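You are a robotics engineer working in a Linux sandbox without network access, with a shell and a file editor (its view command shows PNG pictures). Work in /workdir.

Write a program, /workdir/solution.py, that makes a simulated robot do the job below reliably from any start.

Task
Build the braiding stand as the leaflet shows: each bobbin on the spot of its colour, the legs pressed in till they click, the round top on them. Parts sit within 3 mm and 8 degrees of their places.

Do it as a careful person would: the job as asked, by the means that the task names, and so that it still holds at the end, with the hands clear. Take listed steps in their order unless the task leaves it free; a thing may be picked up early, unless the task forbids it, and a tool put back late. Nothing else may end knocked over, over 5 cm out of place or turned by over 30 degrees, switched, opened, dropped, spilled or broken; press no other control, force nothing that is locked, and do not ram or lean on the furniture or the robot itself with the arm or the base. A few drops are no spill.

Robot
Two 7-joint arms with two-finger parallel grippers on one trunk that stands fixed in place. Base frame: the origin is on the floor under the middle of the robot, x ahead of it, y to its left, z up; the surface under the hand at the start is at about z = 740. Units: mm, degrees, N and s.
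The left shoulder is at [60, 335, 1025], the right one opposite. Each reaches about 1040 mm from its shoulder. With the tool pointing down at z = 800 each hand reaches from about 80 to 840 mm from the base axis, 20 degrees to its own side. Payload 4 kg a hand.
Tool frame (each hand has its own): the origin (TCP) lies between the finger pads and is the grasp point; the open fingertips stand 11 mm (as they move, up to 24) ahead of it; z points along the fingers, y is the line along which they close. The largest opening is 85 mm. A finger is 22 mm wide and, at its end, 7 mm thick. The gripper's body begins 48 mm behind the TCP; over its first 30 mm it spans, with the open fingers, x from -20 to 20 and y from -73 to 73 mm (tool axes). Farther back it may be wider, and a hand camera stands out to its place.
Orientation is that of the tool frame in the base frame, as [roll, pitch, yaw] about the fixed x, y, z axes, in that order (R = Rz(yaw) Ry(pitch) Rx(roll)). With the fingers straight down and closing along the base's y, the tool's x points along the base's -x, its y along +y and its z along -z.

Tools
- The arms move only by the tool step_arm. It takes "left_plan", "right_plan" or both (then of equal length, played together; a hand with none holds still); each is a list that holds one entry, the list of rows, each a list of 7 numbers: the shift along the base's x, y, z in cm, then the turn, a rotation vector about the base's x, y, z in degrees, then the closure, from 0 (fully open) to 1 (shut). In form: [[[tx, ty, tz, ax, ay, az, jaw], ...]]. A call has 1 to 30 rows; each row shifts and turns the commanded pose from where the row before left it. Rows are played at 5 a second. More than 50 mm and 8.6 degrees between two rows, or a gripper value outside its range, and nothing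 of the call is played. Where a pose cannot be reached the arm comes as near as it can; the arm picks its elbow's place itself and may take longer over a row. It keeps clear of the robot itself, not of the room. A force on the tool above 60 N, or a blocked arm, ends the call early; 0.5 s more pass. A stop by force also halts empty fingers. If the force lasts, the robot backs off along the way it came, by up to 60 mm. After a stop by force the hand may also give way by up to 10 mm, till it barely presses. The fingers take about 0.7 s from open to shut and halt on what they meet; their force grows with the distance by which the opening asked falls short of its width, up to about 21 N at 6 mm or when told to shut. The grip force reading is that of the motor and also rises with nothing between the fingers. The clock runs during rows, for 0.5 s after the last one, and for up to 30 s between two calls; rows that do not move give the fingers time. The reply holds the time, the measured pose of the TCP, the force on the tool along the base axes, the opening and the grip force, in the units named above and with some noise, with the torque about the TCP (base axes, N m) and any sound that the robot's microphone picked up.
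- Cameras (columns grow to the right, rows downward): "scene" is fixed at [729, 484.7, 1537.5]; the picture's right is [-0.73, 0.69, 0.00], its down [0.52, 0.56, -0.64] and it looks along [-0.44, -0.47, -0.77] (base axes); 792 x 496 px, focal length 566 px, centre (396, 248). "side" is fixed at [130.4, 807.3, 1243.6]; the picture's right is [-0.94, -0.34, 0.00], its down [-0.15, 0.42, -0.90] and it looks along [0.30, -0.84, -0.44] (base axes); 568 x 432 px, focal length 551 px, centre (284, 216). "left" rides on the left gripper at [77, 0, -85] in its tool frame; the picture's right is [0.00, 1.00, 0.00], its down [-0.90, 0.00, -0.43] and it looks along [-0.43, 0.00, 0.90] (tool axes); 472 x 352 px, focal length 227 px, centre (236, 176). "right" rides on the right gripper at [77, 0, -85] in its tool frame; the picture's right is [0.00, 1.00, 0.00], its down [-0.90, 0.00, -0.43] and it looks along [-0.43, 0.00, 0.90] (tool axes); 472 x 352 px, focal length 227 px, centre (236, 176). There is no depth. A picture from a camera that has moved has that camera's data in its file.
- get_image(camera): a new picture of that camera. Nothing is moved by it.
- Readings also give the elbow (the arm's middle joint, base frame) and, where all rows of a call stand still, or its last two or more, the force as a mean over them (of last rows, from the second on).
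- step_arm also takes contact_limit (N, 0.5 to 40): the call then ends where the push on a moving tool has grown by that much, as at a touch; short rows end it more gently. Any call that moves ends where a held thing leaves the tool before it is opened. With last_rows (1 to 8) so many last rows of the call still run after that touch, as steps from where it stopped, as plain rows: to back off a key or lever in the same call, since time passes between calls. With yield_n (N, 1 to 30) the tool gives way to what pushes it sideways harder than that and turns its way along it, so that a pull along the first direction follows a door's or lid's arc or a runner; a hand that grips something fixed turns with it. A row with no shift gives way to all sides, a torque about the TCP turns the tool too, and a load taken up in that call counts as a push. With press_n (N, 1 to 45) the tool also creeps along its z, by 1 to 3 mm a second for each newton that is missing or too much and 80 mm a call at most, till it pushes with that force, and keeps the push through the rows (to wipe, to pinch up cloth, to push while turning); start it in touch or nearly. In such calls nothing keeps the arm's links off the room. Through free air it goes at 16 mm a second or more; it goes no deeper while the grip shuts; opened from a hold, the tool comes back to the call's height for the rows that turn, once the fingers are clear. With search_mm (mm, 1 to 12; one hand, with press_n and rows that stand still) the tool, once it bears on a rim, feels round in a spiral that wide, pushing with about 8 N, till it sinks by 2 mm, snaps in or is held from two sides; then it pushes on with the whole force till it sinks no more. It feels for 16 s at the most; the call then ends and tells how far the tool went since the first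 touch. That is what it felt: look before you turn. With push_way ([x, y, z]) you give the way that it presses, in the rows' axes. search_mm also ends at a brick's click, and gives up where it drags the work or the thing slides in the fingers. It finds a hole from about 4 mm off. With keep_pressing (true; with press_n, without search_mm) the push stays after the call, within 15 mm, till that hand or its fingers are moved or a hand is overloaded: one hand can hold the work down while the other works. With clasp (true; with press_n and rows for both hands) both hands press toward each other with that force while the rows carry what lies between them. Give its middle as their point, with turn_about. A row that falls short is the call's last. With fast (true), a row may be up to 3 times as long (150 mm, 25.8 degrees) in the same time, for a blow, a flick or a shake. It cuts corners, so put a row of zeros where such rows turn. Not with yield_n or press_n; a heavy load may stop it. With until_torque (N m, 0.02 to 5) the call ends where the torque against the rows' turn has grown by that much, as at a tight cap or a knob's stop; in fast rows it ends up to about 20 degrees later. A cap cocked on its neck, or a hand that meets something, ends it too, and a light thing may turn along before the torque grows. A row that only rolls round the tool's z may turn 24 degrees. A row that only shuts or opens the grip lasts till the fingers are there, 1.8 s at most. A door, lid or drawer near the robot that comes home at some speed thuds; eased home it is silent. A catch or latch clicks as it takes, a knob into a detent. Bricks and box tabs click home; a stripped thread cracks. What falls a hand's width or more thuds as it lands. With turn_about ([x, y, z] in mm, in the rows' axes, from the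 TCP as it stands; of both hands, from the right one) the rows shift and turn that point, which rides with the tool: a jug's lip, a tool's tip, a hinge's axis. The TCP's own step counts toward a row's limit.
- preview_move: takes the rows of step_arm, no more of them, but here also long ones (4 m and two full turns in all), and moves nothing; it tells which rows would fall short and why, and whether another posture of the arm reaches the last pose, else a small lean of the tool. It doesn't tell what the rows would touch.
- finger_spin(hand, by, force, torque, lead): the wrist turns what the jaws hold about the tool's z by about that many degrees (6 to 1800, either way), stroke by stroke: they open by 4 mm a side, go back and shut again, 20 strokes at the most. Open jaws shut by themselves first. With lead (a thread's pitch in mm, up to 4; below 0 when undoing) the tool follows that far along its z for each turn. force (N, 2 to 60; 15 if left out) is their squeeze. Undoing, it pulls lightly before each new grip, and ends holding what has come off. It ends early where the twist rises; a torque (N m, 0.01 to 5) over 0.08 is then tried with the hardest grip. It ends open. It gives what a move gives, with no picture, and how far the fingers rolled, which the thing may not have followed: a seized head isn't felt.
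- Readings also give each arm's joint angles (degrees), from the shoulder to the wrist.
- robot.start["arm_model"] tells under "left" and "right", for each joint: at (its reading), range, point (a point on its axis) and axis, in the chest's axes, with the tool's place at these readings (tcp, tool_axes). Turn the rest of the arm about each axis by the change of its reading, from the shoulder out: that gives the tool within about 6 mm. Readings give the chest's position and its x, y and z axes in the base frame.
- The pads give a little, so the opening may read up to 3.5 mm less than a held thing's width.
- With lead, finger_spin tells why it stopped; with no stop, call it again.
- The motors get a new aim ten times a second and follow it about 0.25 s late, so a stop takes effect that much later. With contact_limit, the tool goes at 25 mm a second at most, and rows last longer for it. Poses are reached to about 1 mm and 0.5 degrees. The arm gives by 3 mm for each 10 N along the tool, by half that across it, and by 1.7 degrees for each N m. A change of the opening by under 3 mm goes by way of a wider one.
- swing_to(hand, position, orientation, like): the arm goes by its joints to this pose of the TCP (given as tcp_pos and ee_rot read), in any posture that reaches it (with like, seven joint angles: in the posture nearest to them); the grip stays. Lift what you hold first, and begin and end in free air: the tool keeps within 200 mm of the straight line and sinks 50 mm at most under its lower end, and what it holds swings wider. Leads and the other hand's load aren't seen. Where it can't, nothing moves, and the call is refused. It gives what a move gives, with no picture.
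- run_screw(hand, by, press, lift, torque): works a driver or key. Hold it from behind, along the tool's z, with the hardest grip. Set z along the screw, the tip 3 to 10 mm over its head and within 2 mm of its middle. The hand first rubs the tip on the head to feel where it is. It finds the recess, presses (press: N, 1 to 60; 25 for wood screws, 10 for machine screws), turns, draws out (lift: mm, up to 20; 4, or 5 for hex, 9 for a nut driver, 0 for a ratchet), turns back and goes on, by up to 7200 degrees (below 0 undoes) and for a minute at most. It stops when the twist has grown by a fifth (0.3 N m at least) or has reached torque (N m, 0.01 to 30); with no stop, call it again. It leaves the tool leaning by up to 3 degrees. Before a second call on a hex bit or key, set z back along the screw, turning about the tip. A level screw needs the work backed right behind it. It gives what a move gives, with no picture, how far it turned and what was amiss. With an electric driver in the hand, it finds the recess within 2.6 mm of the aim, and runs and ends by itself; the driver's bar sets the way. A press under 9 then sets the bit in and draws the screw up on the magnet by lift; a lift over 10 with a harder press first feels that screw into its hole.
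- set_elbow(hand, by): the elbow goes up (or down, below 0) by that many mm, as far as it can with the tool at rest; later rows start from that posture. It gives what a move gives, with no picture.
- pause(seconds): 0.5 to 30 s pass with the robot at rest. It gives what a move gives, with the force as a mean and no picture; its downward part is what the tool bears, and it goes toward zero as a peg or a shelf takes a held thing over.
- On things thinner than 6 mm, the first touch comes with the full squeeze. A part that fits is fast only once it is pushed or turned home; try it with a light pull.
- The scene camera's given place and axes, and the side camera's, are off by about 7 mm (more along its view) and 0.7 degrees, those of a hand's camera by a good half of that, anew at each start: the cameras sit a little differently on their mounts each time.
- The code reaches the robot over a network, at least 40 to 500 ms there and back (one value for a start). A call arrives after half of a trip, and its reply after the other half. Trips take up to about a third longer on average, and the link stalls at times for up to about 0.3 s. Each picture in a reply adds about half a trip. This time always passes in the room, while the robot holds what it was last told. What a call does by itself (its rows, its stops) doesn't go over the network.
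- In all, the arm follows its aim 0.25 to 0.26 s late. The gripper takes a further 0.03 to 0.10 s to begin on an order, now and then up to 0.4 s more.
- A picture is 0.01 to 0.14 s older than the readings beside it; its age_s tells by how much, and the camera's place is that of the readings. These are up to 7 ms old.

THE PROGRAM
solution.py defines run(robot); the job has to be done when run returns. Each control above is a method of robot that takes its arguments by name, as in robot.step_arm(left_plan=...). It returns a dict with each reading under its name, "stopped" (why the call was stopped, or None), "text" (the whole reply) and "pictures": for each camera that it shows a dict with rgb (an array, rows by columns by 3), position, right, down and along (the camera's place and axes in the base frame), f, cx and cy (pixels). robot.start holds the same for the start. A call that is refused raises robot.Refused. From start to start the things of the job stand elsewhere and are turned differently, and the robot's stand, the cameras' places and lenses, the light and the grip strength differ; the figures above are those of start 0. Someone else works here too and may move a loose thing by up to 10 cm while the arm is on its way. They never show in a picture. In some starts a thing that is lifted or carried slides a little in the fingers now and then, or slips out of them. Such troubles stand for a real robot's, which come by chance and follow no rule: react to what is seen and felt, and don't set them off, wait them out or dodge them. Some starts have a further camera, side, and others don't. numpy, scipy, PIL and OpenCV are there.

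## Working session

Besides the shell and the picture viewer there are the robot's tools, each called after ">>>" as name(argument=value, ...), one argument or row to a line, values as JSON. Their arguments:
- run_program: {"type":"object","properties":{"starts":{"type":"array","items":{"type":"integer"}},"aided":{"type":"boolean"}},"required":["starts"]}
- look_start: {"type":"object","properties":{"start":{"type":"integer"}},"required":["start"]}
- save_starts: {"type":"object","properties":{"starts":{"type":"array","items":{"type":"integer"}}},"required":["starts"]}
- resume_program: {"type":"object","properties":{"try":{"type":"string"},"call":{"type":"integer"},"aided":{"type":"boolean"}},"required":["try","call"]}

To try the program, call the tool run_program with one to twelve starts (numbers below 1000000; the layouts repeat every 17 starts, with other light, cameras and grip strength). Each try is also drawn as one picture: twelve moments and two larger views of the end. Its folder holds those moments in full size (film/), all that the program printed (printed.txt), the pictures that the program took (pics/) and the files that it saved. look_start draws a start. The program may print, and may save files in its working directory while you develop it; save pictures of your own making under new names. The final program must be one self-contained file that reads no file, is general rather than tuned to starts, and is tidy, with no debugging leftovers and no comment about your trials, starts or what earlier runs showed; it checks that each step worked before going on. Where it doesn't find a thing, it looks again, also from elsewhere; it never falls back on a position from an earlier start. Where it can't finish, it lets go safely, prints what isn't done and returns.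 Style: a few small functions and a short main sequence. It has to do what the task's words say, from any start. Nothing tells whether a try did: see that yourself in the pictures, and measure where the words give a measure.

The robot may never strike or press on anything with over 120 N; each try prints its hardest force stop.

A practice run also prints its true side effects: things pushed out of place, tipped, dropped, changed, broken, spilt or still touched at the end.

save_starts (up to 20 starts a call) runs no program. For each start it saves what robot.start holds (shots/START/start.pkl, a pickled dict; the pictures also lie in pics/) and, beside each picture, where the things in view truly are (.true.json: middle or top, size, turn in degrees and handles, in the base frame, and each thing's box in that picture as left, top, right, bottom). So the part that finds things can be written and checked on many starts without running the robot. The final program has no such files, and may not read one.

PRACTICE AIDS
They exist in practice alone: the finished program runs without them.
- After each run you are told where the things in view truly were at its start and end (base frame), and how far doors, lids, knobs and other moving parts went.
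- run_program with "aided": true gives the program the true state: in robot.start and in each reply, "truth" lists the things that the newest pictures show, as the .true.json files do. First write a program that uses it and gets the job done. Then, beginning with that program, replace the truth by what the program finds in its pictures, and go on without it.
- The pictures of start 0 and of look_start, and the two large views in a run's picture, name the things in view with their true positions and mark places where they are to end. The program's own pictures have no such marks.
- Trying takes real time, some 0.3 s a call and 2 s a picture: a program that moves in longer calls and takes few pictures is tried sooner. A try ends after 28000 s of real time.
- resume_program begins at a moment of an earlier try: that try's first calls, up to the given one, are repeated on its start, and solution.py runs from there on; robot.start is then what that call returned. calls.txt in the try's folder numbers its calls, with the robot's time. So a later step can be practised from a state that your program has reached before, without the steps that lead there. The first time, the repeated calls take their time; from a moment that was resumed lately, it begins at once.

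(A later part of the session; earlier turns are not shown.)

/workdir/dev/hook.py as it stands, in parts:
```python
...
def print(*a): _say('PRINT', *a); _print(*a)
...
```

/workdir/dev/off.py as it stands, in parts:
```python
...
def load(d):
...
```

>>> save_starts(
  starts=[1021,1022,1023,1024,1025,1026,1027,1028,1029,1030,1031,1032,1033,1034,1035,1036,1037,1038,1039,1040],
)

```text
shots/1021: start.pkl, pics/000_scene.true.json, pics/000_right.true.json, pics/000_left.true.json, pics/000_side.true.json
shots/1022: start.pkl, pics/000_scene.true.json, pics/000_right.true.json, pics/000_left.true.json, pics/000_side.true.json
shots/1023: start.pkl, pics/000_scene.true.json, pics/000_right.true.json, pics/000_left.true.json, pics/000_side.true.json
shots/1024: start.pkl, pics/000_scene.true.json, pics/000_right.true.json, pics/000_left.true.json, pics/000_side.true.json
shots/1025: start.pkl, pics/000_scene.true.json, pics/000_right.true.json, pics/000_left.true.json, pics/000_side.true.json
shots/1026: start.pkl, pics/000_scene.true.json, pics/000_right.true.json, pics/000_left.true.json, pics/000_side.true.json
shots/1027: start.pkl, pics/000_scene.true.json, pics/000_right.true.json, pics/000_left.true.json, pics/000_side.true.json
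shots/1028: start.pkl, pics/000_scene.true.json, pics/000_right.true.json, pics/000_left.true.json, pics/000_side.true.json
shots/1029: start.pkl, pics/000_scene.true.json, pics/000_right.true.json, pics/000_left.true.json, pics/000_side.true.json
shots/1030: start.pkl, pics/000_scene.true.json, pics/000_right.true.json, pics/000_left.true.json, pics/000_side.true.json
shots/1031: start.pkl, pics/000_scene.true.json, pics/000_right.true.json, pics/000_left.true.json, pics/000_side.true.json
shots/1032: start.pkl, pics/000_scene.true.json, pics/000_right.true.json, pics/000_left.true.json, pics/000_side.true.json
shots/1033: start.pkl, pics/000_scene.true.json, pics/000_right.true.json, pics/000_left.true.json, pics/000_side.true.json
shots/1034: start.pkl, pics/000_scene.true.json, pics/000_right.true.json, pics/000_left.true.json, pics/000_side.true.json
shots/1035: start.pkl, pics/000_scene.true.json, pics/000_right.true.json, pics/000_left.true.json, pics/000_side.true.json
shots/1036: start.pkl, pics/000_scene.true.json, pics/000_right.true.json, pics/000_left.true.json, pics/000_side.true.json
shots/1037: start.pkl, pics/000_scene.true.json, pics/000_right.true.json, pics/000_left.true.json, pics/000_side.true.json
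shots/1038: start.pkl, pics/000_scene.true.json, pics/000_right.true.json, pics/000_left.true.json, pics/000_side.true.json
shots/1039: start.pkl, pics/000_scene.true.json, pics/000_right.true.json, pics/000_left.true.json, pics/000_side.true.json
shots/1040: start.pkl, pics/000_scene.true.json, pics/000_right.true.json, pics/000_left.true.json, pics/000_side.true.json
```

>>> save_starts(
  starts=[1041,1042,1043,1044,1045,1046,1047,1048,1049,1050,1051,1052,1053,1054,1055,1056,1057,1058,1059,1060],
)

```text
shots/1041: start.pkl, pics/000_scene.true.json, pics/000_right.true.json, pics/000_left.true.json, pics/000_side.true.json
shots/1042: start.pkl, pics/000_scene.true.json, pics/000_right.true.json, pics/000_left.true.json, pics/000_side.true.json
shots/1043: start.pkl, pics/000_scene.true.json, pics/000_right.true.json, pics/000_left.true.json, pics/000_side.true.json
shots/1044: start.pkl, pics/000_scene.true.json, pics/000_right.true.json, pics/000_left.true.json, pics/000_side.true.json
shots/1045: start.pkl, pics/000_scene.true.json, pics/000_right.true.json, pics/000_left.true.json, pics/000_side.true.json
shots/1046: start.pkl, pics/000_scene.true.json, pics/000_right.true.json, pics/000_left.true.json, pics/000_side.true.json
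shots/1047: start.pkl, pics/000_scene.true.json, pics/000_right.true.json, pics/000_left.true.json, pics/000_side.true.json
shots/1048: start.pkl, pics/000_scene.true.json, pics/000_right.true.json, pics/000_left.true.json, pics/000_side.true.json
shots/1049: start.pkl, pics/000_scene.true.json, pics/000_right.true.json, pics/000_left.true.json, pics/000_side.true.json
shots/1050: start.pkl, pics/000_scene.true.json, pics/000_right.true.json, pics/000_left.true.json, pics/000_side.true.json
shots/1051: start.pkl, pics/000_scene.true.json, pics/000_right.true.json, pics/000_left.true.json, pics/000_side.true.json
shots/1052: start.pkl, pics/000_scene.true.json, pics/000_right.true.json, pics/000_left.true.json, pics/000_side.true.json
shots/1053: start.pkl, pics/000_scene.true.json, pics/000_right.true.json, pics/000_left.true.json, pics/000_side.true.json
shots/1054: start.pkl, pics/000_scene.true.json, pics/000_right.true.json, pics/000_left.true.json, pics/000_side.true.json
shots/1055: start.pkl, pics/000_scene.true.json, pics/000_right.true.json, pics/000_left.true.json, pics/000_side.true.json
shots/1056: start.pkl, pics/000_scene.true.json, pics/000_right.true.json, pics/000_left.true.json, pics/000_side.true.json
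shots/1057: start.pkl, pics/000_scene.true.json, pics/000_right.true.json, pics/000_left.true.json, pics/000_side.true.json
shots/1058: start.pkl, pics/000_scene.true.json, pics/000_right.true.json, pics/000_left.true.json, pics/000_side.true.json
shots/1059: start.pkl, pics/000_scene.true.json, pics/000_right.true.json, pics/000_left.true.json, pics/000_side.true.json
shots/1060: start.pkl, pics/000_scene.true.json, pics/000_right.true.json, pics/000_left.true.json, pics/000_side.true.json
```

>>> save_starts(
  starts=[1061,1062,1063,1064,1065,1066,1067,1068,1069,1070,1071,1072,1073,1074,1075,1076,1077,1078,1079,1080],
)

```text
shots/1061: start.pkl, pics/000_scene.true.json, pics/000_right.true.json, pics/000_left.true.json, pics/000_side.true.json
shots/1062: start.pkl, pics/000_scene.true.json, pics/000_right.true.json, pics/000_left.true.json, pics/000_side.true.json
shots/1063: start.pkl, pics/000_scene.true.json, pics/000_right.true.json, pics/000_left.true.json, pics/000_side.true.json
shots/1064: start.pkl, pics/000_scene.true.json, pics/000_right.true.json, pics/000_left.true.json, pics/000_side.true.json
shots/1065: start.pkl, pics/000_scene.true.json, pics/000_right.true.json, pics/000_left.true.json, pics/000_side.true.json
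shots/1066: start.pkl, pics/000_scene.true.json, pics/000_right.true.json, pics/000_left.true.json, pics/000_side.true.json
shots/1067: start.pkl, pics/000_scene.true.json, pics/000_right.true.json, pics/000_left.true.json, pics/000_side.true.json
shots/1068: start.pkl, pics/000_scene.true.json, pics/000_right.true.json, pics/000_left.true.json, pics/000_side.true.json
shots/1069: start.pkl, pics/000_scene.true.json, pics/000_right.true.json, pics/000_left.true.json, pics/000_side.true.json
shots/1070: start.pkl, pics/000_scene.true.json, pics/000_right.true.json, pics/000_left.true.json, pics/000_side.true.json
shots/1071: start.pkl, pics/000_scene.true.json, pics/000_right.true.json, pics/000_left.true.json, pics/000_side.true.json
shots/1072: start.pkl, pics/000_scene.true.json, pics/000_right.true.json, pics/000_left.true.json, pics/000_side.true.json
shots/1073: start.pkl, pics/000_scene.true.json, pics/000_right.true.json, pics/000_left.true.json, pics/000_side.true.json
shots/1074: start.pkl, pics/000_scene.true.json, pics/000_right.true.json, pics/000_left.true.json, pics/000_side.true.json
shots/1075: start.pkl, pics/000_scene.true.json, pics/000_right.true.json, pics/000_left.true.json, pics/000_side.true.json
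shots/1076: start.pkl, pics/000_scene.true.json, pics/000_right.true.json, pics/000_left.true.json, pics/000_side.true.json
shots/1077: start.pkl, pics/000_scene.true.json, pics/000_right.true.json, pics/000_left.true.json, pics/000_side.true.json
shots/1078: start.pkl, pics/000_scene.true.json, pics/000_right.true.json, pics/000_left.true.json, pics/000_side.true.json
shots/1079: start.pkl, pics/000_scene.true.json, pics/000_right.true.json, pics/000_left.true.json, pics/000_side.true.json
shots/1080: start.pkl, pics/000_scene.true.json, pics/000_right.true.json, pics/000_left.true.json, pics/000_side.true.json
```

```bash
cd /workdir && sed -i 's/^odd=.*/odd=R[(R[:,0]>1000)\&((abs(R[:,7])>80)|(abs(R[:,-1]-R[:,-2])>40)|(abs(R[:,3])>400)|(abs(R[:,-1])>160)|(abs(R[:,5])>60))]/' tmp/postures.py && python tmp/postures.py; grep -n "^ *\[ *[0-9]*\. " /dev/null; python - <<'EOF'
import pickle
C=pickle.load(open('/workdir/tmp/start_cache.pkl','rb'))
import glob
for f in glob.glob('/workdir/shots/*/start.pkl'): C[int(f.split('/')[-2])]=pickle.load(open(f,'rb'))
print([(n,s['left_tcp_pos'],s['left_joint angles']) for n,s in C.items() if s['left_tcp_pos'][1]>420 or s['left_tcp_pos'][0]<340])
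EOF
```

```text
154 starts
1 min [ 296.  109. 1022.  -59.  -50. -102.   73.  -34.   74. -159. -180. -159.]
1 max [ 560.  677. 1131.  140.   44.   94.   96.   51.  102.  174.  180.  174.]
-1 min [ 368. -280. 1022.  -41.   11.  -89.   69.   -0.   76.  132. -172. -150.]
-1 max [ 530.  -32. 1131.   42.   34.    1.   89.   33.   93.  150. -136. -132.]
[[1001.    1.  453.  300. 1078.  -31.   17.  -47.   87.   12.   82.  163.  175.  163.]
 [1010.    1.  480.  256. 1061.  140.  -37.   94.   86.   37.   90.  136.  169.  136.]
 [1012.    1.  460.  289. 1061.  132.  -42.   83.   90.   41.   94.  132.  173.  132.]
 [1014.    1.  476.  262. 1087.   -8.   17.  -23.   81.    6.   84.  165.  170.  165.]
 [1015.    1.  297.  586. 1128.  -50.    5.   -3.   86.    0.   89. -133. -133. -133.]
 [1017.    1.  449.  307. 1114.  -47.   32.  -87.   81.   32.   96.  144.  176.  144.]
 [1018.    1.  455.  298. 1041.  130.  -39.   87.   94.   39.   88.  135.  175.  135.]
 [1024.   -1.  401. -225. 1098.  -41.   27.  -89.   89.   27.   90.  132. -162. -132.]
 [1025.    1.  484.  248. 1060.   -6.   19.  -24.   83.    8.   80.  162.  168.  162.]
 [1026.    1.  422.  343. 1124.  -56.   38. -102.   84.   38.  102.  140. -179.  140.]
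 [1028.    1.  408.  212. 1120.  -36.   26.  -84.   84.   26.   94.  134.  160.  134.]
 [1029.    1.  437.  323. 1055.  -52.   36.  -91.   92.   36.   88.  140.  178.  140.]
 [1031.    1.  402.  224. 1115.    2.    7.  -17.   87.    2.   87.  161.  162.  161.]
 [1032.    1.  297.  586. 1071.  -48.    6.   -0.   96.    0.   78. -133. -133. -133.]
 [1033.    1.  454.  299. 1056.  130.  -40.   84.   92.   40.   92.  134.  175.  134.]
 [1034.    1.  421.  344. 1083.  -59.   34.  -96.   91.   34.   92.  144. -179.  144.]
 [1035.    1.  428.  336. 1090.  -56.   35.  -95.   89.   35.   94.  142. -180.  142.]
 [1037.    1.  448.  308. 1054.  -48.   39.  -92.   91.   39.   91.  136.  176.  136.]
 [1039.    1.  486.  242. 1060.   -5.   19.  -24.   82.    8.   80.  161.  168.  161.]
 [1045.    1.  408.  211. 1123.  -35.   24.  -82.   83.   24.   93.  136.  160.  136.]
 [1046.    1.  480.  255. 1082.   -7.   18.  -24.   80.    7.   83.  163.  169.  163.]
 [1048.    1.  456.  296. 1108.  131.  -36.   84.   84.   36.   98.  138.  174.  138.]
 [1049.    1.  382.  677. 1027.  -46.   23.    2.   80.   -1.   76. -132. -133. -132.]
 [1051.    1.  455.  298. 1079.  131.  -43.   78.   89.   43.   99.  131.  175.  131.]
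 [1052.    1.  436.  376. 1061.  117.  -44.   76.   94.   43.   96.  140. -174.  140.]
 [1054.    1.  451.  304. 1049.  -47.   39.  -90.   91.   39.   90.  136.  175.  136.]
 [1056.    1.  302.  579. 1075.  -45.    5.    1.   96.   -0.   79. -134. -135. -134.]
 [1060.    1.  428.  336. 1091.  -56.   35.  -95.   88.   35.   94.  142. -180.  142.]
 [1065.    1.  510.  332. 1030.  134.  -50.   84.   86.   51.   97.  136.  180.  136.]
 [1069.    1.  560.  438. 1030.   21.   38.   64.   73.  -34.   88. -141. -168. -141.]
 [1072.    1.  411.  207. 1117.  -34.   24.  -80.   83.   23.   92.  136.  160.  136.]
 [1075.    1.  413.  202. 1113.  -33.   25.  -81.   84.   25.   92.  134.  159.  134.]]
[(63, [296.4, 585.6, 1129.7], [-50.3, 4.7, -3.1, 86.2, 0.3, 89.1, -132.9]), (1056, [302.5, 579.0, 1074.7], [-45.4, 5.3, 0.7, 95.7, -0.1, 79.1, -133.9]), (1032, [296.8, 585.7, 1071.4], [-47.9, 5.5, -0.5, 96.0, 0.0, 78.5, -132.6]), (1069, [560.5, 437.7, 1030.2], [20.7, 38.4, 64.4, 72.8, -34.1, 88.5, -141.1]), (1015, [297.3, 585.7, 1128.4], [-49.7, 4.8, -2.6, 86.4, 0.2, 88.8, -132.9]), (1049, [381.5, 676.6, 1027.0], [-45.7, 23.4, 2.4, 80.3, -1.0, 76.3, -131.9])]
```

>>> run_program(
  starts=[144,1026,1034,1052,1065,1049,1069,1024,1056,1029],
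  aided=true,
)

```text
start 144: the program ran to its end; ended at 637 s after 405 calls; force stops 0; side effects: none; picture: runs/030_start144/film.png
truly, at the start (base frame, mm): round braiding top middle [505.0, -290.0, 773.0], turned -90.0 degrees; red silk bobbin middle [291.0, -108.0, 771.0], turned 162.0 degrees; blue silk bobbin middle [641.0, 280.0, 758.0], turned 88.0 degrees; yellow silk bobbin middle [298.0, 123.0, 771.0], turned -43.0 degrees; green silk bobbin middle [293.0, 56.0, 771.0], turned -6.0 degrees; brass counterweight middle [363.0, 155.0, 776.0], turned -73.0 degrees; stand leg middle [460.0, 215.0, 860.0], turned -90.0 degrees; stand leg middle [460.0, 155.0, 860.0], turned -90.0 degrees; stand leg middle [530.0, 215.0, 860.0], turned -90.0 degrees; stand leg middle [530.0, 155.0, 860.0], turned -90.0 degrees; braiding stand base middle [460.0, -45.0, 773.0], turned -90.0 degrees; braiding stand board middle [440.0, -45.0, 756.0], turned -90.0 degrees; braiding stand leaflet middle [740.0, 3.0, 873.0], turned -91.0 degrees
truly, at the end (base frame, mm): round braiding top middle [460.0, -44.0, 961.0], turned 0.0 degrees; red silk bobbin middle [389.0, -45.0, 791.0], turned 177.0 degrees; blue silk bobbin middle [459.0, -114.0, 791.0], turned -86.0 degrees; yellow silk bobbin middle [530.0, -44.0, 791.0], turned -73.0 degrees; green silk bobbin middle [460.0, 26.0, 791.0], turned -20.0 degrees; brass counterweight middle [460.0, -44.0, 788.0], turned -104.0 degrees; stand leg middle [418.0, -3.0, 860.0], turned -120.0 degrees; stand leg middle [418.0, -87.0, 860.0], turned -120.0 degrees; stand leg middle [502.0, -3.0, 860.0], turned -120.0 degrees; stand leg middle [502.0, -87.0, 860.0], turned -105.0 degrees
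Trying again: the blue bobbin had to be moved first.
The braiding stand is built.

start 1026: the program ran to its end; ended at 597 s after 380 calls; force stops 0; side effects: none; picture: runs/030_start1026/film.png
truly, at the start (base frame, mm): round braiding top middle [555.0, -190.0, 773.0], turned -90.0 degrees; red silk bobbin middle [443.0, -238.0, 771.0], turned -19.0 degrees; blue silk bobbin middle [493.0, 402.0, 771.0], turned 22.0 degrees; yellow silk bobbin middle [427.0, 312.0, 771.0], turned -13.0 degrees; green silk bobbin middle [435.0, -323.0, 759.0], turned -9.0 degrees; brass counterweight middle [387.0, -171.0, 776.0], turned -38.0 degrees; stand leg middle [510.0, 315.0, 860.0], turned -90.0 degrees; stand leg middle [510.0, 255.0, 860.0], turned -90.0 degrees; stand leg middle [580.0, 315.0, 860.0], turned -90.0 degrees; stand leg middle [580.0, 255.0, 860.0], turned -90.0 degrees; braiding stand base middle [510.0, 55.0, 773.0], turned -90.0 degrees; braiding stand board middle [490.0, 55.0, 756.0], turned -90.0 degrees; braiding stand leaflet middle [789.0, 87.0, 873.0], turned -97.0 degrees
truly, at the end (base frame, mm): round braiding top middle [511.0, 55.0, 961.0], turned -180.0 degrees; red silk bobbin middle [441.0, 55.0, 791.0], turned 11.0 degrees; blue silk bobbin middle [510.0, -15.0, 791.0], turned -23.0 degrees; yellow silk bobbin middle [580.0, 55.0, 791.0], turned -29.0 degrees; green silk bobbin middle [510.0, 125.0, 791.0], turned 36.0 degrees; brass counterweight middle [511.0, 55.0, 788.0], turned -8.0 degrees; stand leg middle [468.0, 97.0, 860.0], turned -120.0 degrees; stand leg middle [468.0, 13.0, 860.0], turned -120.0 degrees; stand leg middle [552.0, 97.0, 860.0], turned -120.0 degrees; stand leg middle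 [552.0, 13.0, 860.0], turned -120.0 degrees
The braiding stand is built.

start 1034: the program ran to its end; ended at 685 s after 375 calls; force stops 0; side effects: none; picture: runs/030_start1034/film.png
truly, at the start (base frame, mm): round braiding top middle [505.0, -190.0, 773.0], turned -90.0 degrees; red silk bobbin middle [326.0, -328.0, 759.0], turned 110.0 degrees; blue silk bobbin middle [580.0, 387.0, 771.0], turned -92.0 degrees; yellow silk bobbin middle [319.0, -37.0, 771.0], turned 134.0 degrees; green silk bobbin middle [429.0, -342.0, 758.0], turned -177.0 degrees; brass counterweight middle [288.0, -217.0, 776.0], turned 28.0 degrees; stand leg middle [460.0, 315.0, 860.0], turned -90.0 degrees; stand leg middle [460.0, 255.0, 860.0], turned -90.0 degrees; stand leg middle [530.0, 315.0, 860.0], turned -90.0 degrees; stand leg middle [530.0, 255.0, 860.0], turned -90.0 degrees; braiding stand base middle [460.0, 55.0, 773.0], turned -90.0 degrees; braiding stand board middle [440.0, 55.0, 756.0], turned -90.0 degrees; braiding stand leaflet middle [760.0, 1.0, 873.0], turned -79.0 degrees
truly, at the end (base frame, mm): round braiding top middle [460.0, 55.0, 961.0], turned -90.0 degrees; red silk bobbin middle [390.0, 55.0, 791.0], turned 64.0 degrees; blue silk bobbin middle [460.0, -15.0, 791.0], turned -137.0 degrees; yellow silk bobbin middle [530.0, 55.0, 791.0], turned 165.0 degrees; green silk bobbin middle [460.0, 124.0, 791.0], turned -27.0 degrees; brass counterweight middle [460.0, 54.0, 788.0], turned 58.0 degrees; stand leg middle [418.0, 97.0, 860.0], turned -120.0 degrees; stand leg middle [418.0, 13.0, 860.0], turned -120.0 degrees; stand leg middle [502.0, 97.0, 860.0], turned -120.0 degrees; stand leg middle [502.0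, 13.0, 860.0], turned -120.0 degrees
The braiding stand is built.

start 1052: the program ran to its end; ended at 596 s after 383 calls; force stops 0; side effects: none; picture: runs/030_start1052/film.png
truly, at the start (base frame, mm): round braiding top middle [455.0, -240.0, 773.0], turned -90.0 degrees; red silk bobbin middle [346.0, -225.0, 771.0], turned -88.0 degrees; blue silk bobbin middle [252.0, 173.0, 771.0], turned 94.0 degrees; yellow silk bobbin middle [528.0, 345.0, 771.0], turned -127.0 degrees; green silk bobbin middle [346.0, 135.0, 771.0], turned -97.0 degrees; brass counterweight middle [328.0, -328.0, 776.0], turned 69.0 degrees; stand leg middle [410.0, 265.0, 860.0], turned -90.0 degrees; stand leg middle [410.0, 205.0, 860.0], turned -90.0 degrees; stand leg middle [480.0, 265.0, 860.0], turned -90.0 degrees; stand leg middle [480.0, 205.0, 860.0], turned -90.0 degrees; braiding stand base middle [410.0, 5.0, 773.0], turned -90.0 degrees; braiding stand board middle [390.0, 5.0, 756.0], turned -90.0 degrees; braiding stand leaflet middle [695.0, 123.0, 873.0], turned -93.0 degrees
truly, at the end (base frame, mm): round braiding top middle [410.0, 5.0, 961.0], turned -90.0 degrees; red silk bobbin middle [340.0, 4.0, 791.0], turned -72.0 degrees; blue silk bobbin middle [410.0, -65.0, 791.0], turned 64.0 degrees; yellow silk bobbin middle [480.0, 4.0, 791.0], turned -171.0 degrees; green silk bobbin middle [409.0, 75.0, 791.0], turned -112.0 degrees; brass counterweight middle [410.0, 5.0, 788.0], turned 24.0 degrees; stand leg middle [368.0, 46.0, 860.0], turned -120.0 degrees; stand leg middle [368.0, -38.0, 860.0], turned -120.0 degrees; stand leg middle [452.0, 46.0, 860.0], turned -120.0 degrees; stand leg middle [452.0, -38.0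, 860.0], turned -120.0 degrees
The braiding stand is built.

start 1065: the program ran to its end; ended at 553 s after 320 calls; force stops 0; side effects: none; picture: runs/030_start1065/film.png
truly, at the start (base frame, mm): round braiding top middle [505.0, -240.0, 773.0], turned -90.0 degrees; red silk bobbin middle [332.0, -192.0, 771.0], turned -17.0 degrees; blue silk bobbin middle [586.0, 177.0, 771.0], turned 19.0 degrees; yellow silk bobbin middle [369.0, 315.0, 771.0], turned 168.0 degrees; green silk bobbin middle [311.0, -66.0, 771.0], turned 38.0 degrees; brass counterweight middle [292.0, 147.0, 776.0], turned -143.0 degrees; stand leg middle [460.0, 265.0, 860.0], turned -90.0 degrees; stand leg middle [460.0, 205.0, 860.0], turned -90.0 degrees; stand leg middle [530.0, 265.0, 860.0], turned -90.0 degrees; stand leg middle [530.0, 205.0, 860.0], turned -90.0 degrees; braiding stand base middle [460.0, 5.0, 773.0], turned -90.0 degrees; braiding stand board middle [440.0, 5.0, 756.0], turned -90.0 degrees; braiding stand leaflet middle [742.0, 127.0, 873.0], turned -85.0 degrees
truly, at the end (base frame, mm): round braiding top middle [505.0, -240.0, 773.0], turned -90.0 degrees; red silk bobbin middle [391.0, 5.0, 791.0], turned -2.0 degrees; blue silk bobbin middle [613.0, 162.0, 758.0], turned -177.0 degrees; yellow silk bobbin middle [531.0, 5.0, 791.0], turned 137.0 degrees; green silk bobbin middle [460.0, 75.0, 791.0], turned 68.0 degrees; brass counterweight middle [460.0, 5.0, 788.0], turned -174.0 degrees; stand leg middle [460.0, 265.0, 860.0], turned -90.0 degrees; stand leg middle [460.0, 205.0, 860.0], turned -90.0 degrees; stand leg middle [530.0, 265.0, 860.0], turned -90.0 degrees; stand leg middle [530.0, 205.0, 860.0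], turned -90.0 degrees
Trying again: the yellow bobbin isn't where it was.
Trying again: the blue bobbin slipped out of the fingers.
Trying again: no hand can bring the blue bobbin to its place.
Trying again: no hand can bring the blue bobbin to its place.
Trying again: no hand can bring the blue bobbin to its place.
Trying again: no hand can bring the blue bobbin to its place.
Giving up: no hand can bring the blue bobbin to its place.
Not in place: blue bobbin, leg 2, leg 1, leg 4, leg 3, round top.

start 1049: the program ran to its end; ended at 676 s after 377 calls; force stops 0; side effects: none; picture: runs/030_start1049/film.png
truly, at the start (base frame, mm): round braiding top middle [655.0, -240.0, 773.0], turned -90.0 degrees; red silk bobbin middle [440.0, -129.0, 771.0], turned 88.0 degrees; blue silk bobbin middle [462.0, 220.0, 771.0], turned -159.0 degrees; yellow silk bobbin middle [469.0, 134.0, 771.0], turned 90.0 degrees; green silk bobbin middle [459.0, -299.0, 771.0], turned 173.0 degrees; brass counterweight middle [545.0, -231.0, 776.0], turned 98.0 degrees; stand leg middle [610.0, 265.0, 860.0], turned -90.0 degrees; stand leg middle [610.0, 205.0, 860.0], turned -90.0 degrees; stand leg middle [680.0, 265.0, 860.0], turned -90.0 degrees; stand leg middle [680.0, 205.0, 860.0], turned -90.0 degrees; braiding stand base middle [610.0, 5.0, 773.0], turned -90.0 degrees; braiding stand board middle [590.0, 5.0, 756.0], turned -90.0 degrees
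truly, at the end (base frame, mm): round braiding top middle [610.0, 6.0, 961.0], turned 0.0 degrees; red silk bobbin middle [540.0, 5.0, 791.0], turned 104.0 degrees; blue silk bobbin middle [611.0, -65.0, 791.0], turned 170.0 degrees; yellow silk bobbin middle [680.0, 5.0, 791.0], turned 0.0 degrees; green silk bobbin middle [610.0, 75.0, 791.0], turned -157.0 degrees; brass counterweight middle [611.0, 5.0, 788.0], turned 113.0 degrees; stand leg middle [568.0, 47.0, 860.0], turned -105.0 degrees; stand leg middle [568.0, -37.0, 860.0], turned -120.0 degrees; stand leg middle [652.0, 47.0, 860.0], turned -105.0 degrees; stand leg middle [652.0, -37.0, 860.0], turned -45.0 degrees
The braiding stand is built.

start 1069: the program ran to its end; ended at 677 s after 412 calls; force stops 0; side effects: none; picture: runs/030_start1069/film.png
truly, at the start (base frame, mm): round braiding top middle [455.0, -240.0, 773.0], turned -90.0 degrees; red silk bobbin middle [346.0, -225.0, 771.0], turned -88.0 degrees; blue silk bobbin middle [252.0, 173.0, 771.0], turned 94.0 degrees; yellow silk bobbin middle [528.0, 345.0, 771.0], turned -126.0 degrees; green silk bobbin middle [346.0, 135.0, 771.0], turned -97.0 degrees; brass counterweight middle [328.0, -328.0, 776.0], turned 69.0 degrees; stand leg middle [410.0, 265.0, 860.0], turned -90.0 degrees; stand leg middle [410.0, 205.0, 860.0], turned -90.0 degrees; stand leg middle [480.0, 265.0, 860.0], turned -90.0 degrees; stand leg middle [480.0, 205.0, 860.0], turned -90.0 degrees; braiding stand base middle [410.0, 5.0, 773.0], turned -90.0 degrees; braiding stand board middle [390.0, 5.0, 756.0], turned -90.0 degrees; braiding stand leaflet middle [695.0, 123.0, 873.0], turned -93.0 degrees
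truly, at the end (base frame, mm): round braiding top middle [410.0, 6.0, 961.0], turned -90.0 degrees; red silk bobbin middle [341.0, 5.0, 791.0], turned -73.0 degrees; blue silk bobbin middle [410.0, -64.0, 791.0], turned 63.0 degrees; yellow silk bobbin middle [480.0, 5.0, 791.0], turned -171.0 degrees; green silk bobbin middle [411.0, 75.0, 791.0], turned -112.0 degrees; brass counterweight middle [410.0, 4.0, 788.0], turned 160.0 degrees; stand leg middle [368.0, 47.0, 860.0], turned -120.0 degrees; stand leg middle [368.0, -37.0, 860.0], turned -120.0 degrees; stand leg middle [452.0, 47.0, 860.0], turned -120.0 degrees; stand leg middle [452.0, -37.0, 860.0], turned -120.0 degrees
Trying again: the fingers didn't close on the red bobbin.
The braiding stand is built.

start 1024: the program ran to its end; ended at 604 s after 387 calls; force stops 0; side effects: none; picture: runs/030_start1024/film.png
truly, at the start (base frame, mm): round braiding top middle [455.0, -340.0, 773.0], turned -90.0 degrees; red silk bobbin middle [299.0, -342.0, 771.0], turned 66.0 degrees; blue silk bobbin middle [497.0, 225.0, 771.0], turned -150.0 degrees; yellow silk bobbin middle [280.0, -110.0, 771.0], turned 9.0 degrees; green silk bobbin middle [433.0, -229.0, 771.0], turned -71.0 degrees; brass counterweight middle [259.0, 32.0, 776.0], turned -35.0 degrees; stand leg middle [410.0, 165.0, 860.0], turned -90.0 degrees; stand leg middle [410.0, 105.0, 860.0], turned -90.0 degrees; stand leg middle [480.0, 165.0, 860.0], turned -90.0 degrees; stand leg middle [480.0, 105.0, 860.0], turned -90.0 degrees; braiding stand base middle [410.0, -95.0, 773.0], turned -90.0 degrees; braiding stand board middle [390.0, -95.0, 756.0], turned -90.0 degrees; braiding stand leaflet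 middle [683.0, -179.0, 873.0], turned -92.0 degrees
truly, at the end (base frame, mm): round braiding top middle [410.0, -95.0, 961.0], turned -90.0 degrees; red silk bobbin middle [339.0, -96.0, 791.0], turned 6.0 degrees; blue silk bobbin middle [410.0, -165.0, 791.0], turned -165.0 degrees; yellow silk bobbin middle [479.0, -95.0, 791.0], turned 39.0 degrees; green silk bobbin middle [409.0, -26.0, 791.0], turned -46.0 degrees; brass counterweight middle [409.0, -96.0, 788.0], turned -20.0 degrees; stand leg middle [367.0, -54.0, 860.0], turned -120.0 degrees; stand leg middle [368.0, -138.0, 860.0], turned -120.0 degrees; stand leg middle [451.0, -53.0, 860.0], turned -120.0 degrees; stand leg middle [452.0, -137.0, 860.0], turned -106.0 degrees
The braiding stand is built.

start 1056: the program ran to its end; ended at 1336 s after 631 calls; force stops 0; side effects: none; picture: runs/030_start1056/film.png
truly, at the start (base frame, mm): round braiding top middle [605.0, -290.0, 773.0], turned -90.0 degrees; red silk bobbin middle [390.0, -187.0, 771.0], turned 6.0 degrees; blue silk bobbin middle [408.0, 309.0, 771.0], turned 180.0 degrees; yellow silk bobbin middle [526.0, 298.0, 771.0], turned 64.0 degrees; green silk bobbin middle [452.0, -289.0, 771.0], turned 165.0 degrees; brass counterweight middle [351.0, -22.0, 754.0], turned -90.0 degrees; stand leg middle [560.0, 215.0, 860.0], turned -90.0 degrees; stand leg middle [560.0, 155.0, 860.0], turned -90.0 degrees; stand leg middle [630.0, 215.0, 860.0], turned -90.0 degrees; stand leg middle [630.0, 155.0, 860.0], turned -90.0 degrees; braiding stand base middle [560.0, -45.0, 773.0], turned -90.0 degrees; braiding stand board middle [540.0, -45.0, 756.0], turned -90.0 degrees
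truly, at the end (base frame, mm): round braiding top middle [605.0, -290.0, 773.0], turned -90.0 degrees; red silk bobbin middle [491.0, -46.0, 791.0], turned 23.0 degrees; blue silk bobbin middle [561.0, -115.0, 791.0], turned 136.0 degrees; yellow silk bobbin middle [630.0, -46.0, 791.0], turned 34.0 degrees; green silk bobbin middle [560.0, 25.0, 791.0], turned -165.0 degrees; brass counterweight middle [560.0, -44.0, 788.0], turned 141.0 degrees; stand leg middle [560.0, 215.0, 860.0], turned -90.0 degrees; stand leg middle [519.0, -87.0, 860.0], turned -120.0 degrees; stand leg middle [630.0, 215.0, 860.0], turned -90.0 degrees; stand leg middle [721.0, -11.0, 754.0], turned 10.0 degrees
Trying again: the counterweight had to be moved first.
Trying again: the counterweight slipped out of the fingers.
Trying again: the counterweight had to be moved first.
Trying again: the yellow bobbin isn't where it was.
Trying again: the leg 2 slipped out of the fingers.
Trying again: no hand can bring the leg 2 to its place.
Trying again: no hand can bring the leg 2 to its place.
Trying again: no hand can bring the leg 2 to its place.
Trying again: the leg 2 needs another grasp.
Trying again: the fingers didn't close on the leg 2.
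Trying again: no hand can bring the leg 2 to its place.
Giving up: no hand can bring the leg 2 to its place.
Not in place: leg 2, leg 1, leg 4, round top.

start 1029: the program ran to its end; ended at 583 s after 375 calls; force stops 0; side effects: none; picture: runs/030_start1029/film.png
truly, at the start (base frame, mm): round braiding top middle [455.0, -240.0, 773.0], turned -90.0 degrees; red silk bobbin middle [331.0, -193.0, 771.0], turned 36.0 degrees; blue silk bobbin middle [359.0, 253.0, 771.0], turned 17.0 degrees; yellow silk bobbin middle [278.0, 412.0, 758.0], turned -3.0 degrees; green silk bobbin middle [241.0, -197.0, 771.0], turned 16.0 degrees; brass counterweight middle [488.0, -124.0, 776.0], turned -29.0 degrees; stand leg middle [410.0, 265.0, 860.0], turned -90.0 degrees; stand leg middle [410.0, 205.0, 860.0], turned -90.0 degrees; stand leg middle [480.0, 265.0, 860.0], turned -90.0 degrees; stand leg middle [480.0, 205.0, 860.0], turned -90.0 degrees; braiding stand base middle [410.0, 5.0, 773.0], turned -90.0 degrees; braiding stand board middle [390.0, 5.0, 756.0], turned -90.0 degrees; braiding stand leaflet middle [706.0, -2.0, 873.0], turned -88.0 degrees
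truly, at the end (base frame, mm): round braiding top middle [410.0, 5.0, 961.0], turned -90.0 degrees; red silk bobbin middle [341.0, 5.0, 791.0], turned 50.0 degrees; blue silk bobbin middle [410.0, -64.0, 791.0], turned -58.0 degrees; yellow silk bobbin middle [480.0, 6.0, 791.0], turned 117.0 degrees; green silk bobbin middle [410.0, 75.0, 791.0], turned 47.0 degrees; brass counterweight middle [410.0, 4.0, 788.0], turned -29.0 degrees; stand leg middle [368.0, 47.0, 860.0], turned -120.0 degrees; stand leg middle [368.0, -37.0, 860.0], turned -120.0 degrees; stand leg middle [452.0, 47.0, 860.0], turned -120.0 degrees; stand leg middle [452.0, -37.0, 860.0], turned -120.0 degrees
The braiding stand is built.
```

```bash
cd /workdir && ls runs/030_start1065/film && tail -32 runs/030_start1065/trace.txt | cut -c1-250
```

```text
00_0s.png
01_26s.png
02_48s.png
03_71s.png
04_121s.png
05_158s.png
06_188s.png
07_239s.png
08_306s.png
09_382s.png
10_472s.png
11_553s.png
[243 404s p64] PRINT Trying again: the blue bobbin slipped out of the fingers.
[258 426s p68] find blue bobbin 0.62 at [611.8 161.2 757.6] tilt 90.0/90 err [-1.2 -0.8 -0.4] 
[258 426s p68] choose_grasp ===== blue bobbin NONE 
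[258 426s p68] choose_grasp ===== blue bobbin NONE 
[258 426s p68] choose_grasp ===== blue bobbin NONE 
[258 426s p68] choose_grasp ===== blue bobbin NONE 
[258 426s p68] PRINT Trying again: no hand can bring the blue bobbin to its place.
[273 453s p72] find blue bobbin 0.59 at [611.4 162.3 757. ] tilt 87.3/90 err [-1.6  0.3 -1. ] 
[273 453s p72] choose_grasp ===== blue bobbin NONE (3s)
[273 453s p72] choose_grasp ===== blue bobbin NONE 
[273 453s p72] choose_grasp ===== blue bobbin NONE 
[273 453s p72] choose_grasp ===== blue bobbin NONE 
[273 453s p72] PRINT Trying again: no hand can bring the blue bobbin to its place.
[288 482s p76] find blue bobbin 0.61 at [611.4 162.1 757.2] tilt 87.7/90 err [-1.6  0.1 -0.8] 
[288 482s p76] choose_grasp ===== blue bobbin NONE 
[288 482s p76] choose_grasp ===== blue bobbin NONE 
[288 482s p76] choose_grasp ===== blue bobbin NONE 
[288 482s p76] choose_grasp ===== blue bobbin NONE 
[288 482s p76] PRINT Trying again: no hand can bring the blue bobbin to its place.
[303 510s p80] find blue bobbin 0.57 at [611.4 161.9 757.2] tilt 89.1/90 err [-1.6 -0.1 -0.8] 
[303 510s p80] choose_grasp ===== blue bobbin NONE (3s)
[303 510s p80] choose_grasp ===== blue bobbin NONE 
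[303 510s p80] choose_grasp ===== blue bobbin NONE 
[303 510s p80] choose_grasp ===== blue bobbin NONE 
[303 510s p80] PRINT Trying again: no hand can bring the blue bobbin to its place.
[318 542s p84] find blue bobbin 0.59 at [611.4 161.8 757.5] tilt 88.9/90 err [-1.6 -0.2 -0.5] 
[318 542s p84] choose_grasp ===== blue bobbin NONE 
[318 542s p84] choose_grasp ===== blue bobbin NONE 
[318 542s p84] choose_grasp ===== blue bobbin NONE 
[318 542s p84] choose_grasp ===== blue bobbin NONE 
[318 542s p84] PRINT Giving up: no hand can bring the blue bobbin to its place.
[320 553s p84] PRINT Not in place: blue bobbin, leg 2, leg 1, leg 4, leg 3, round top.
```

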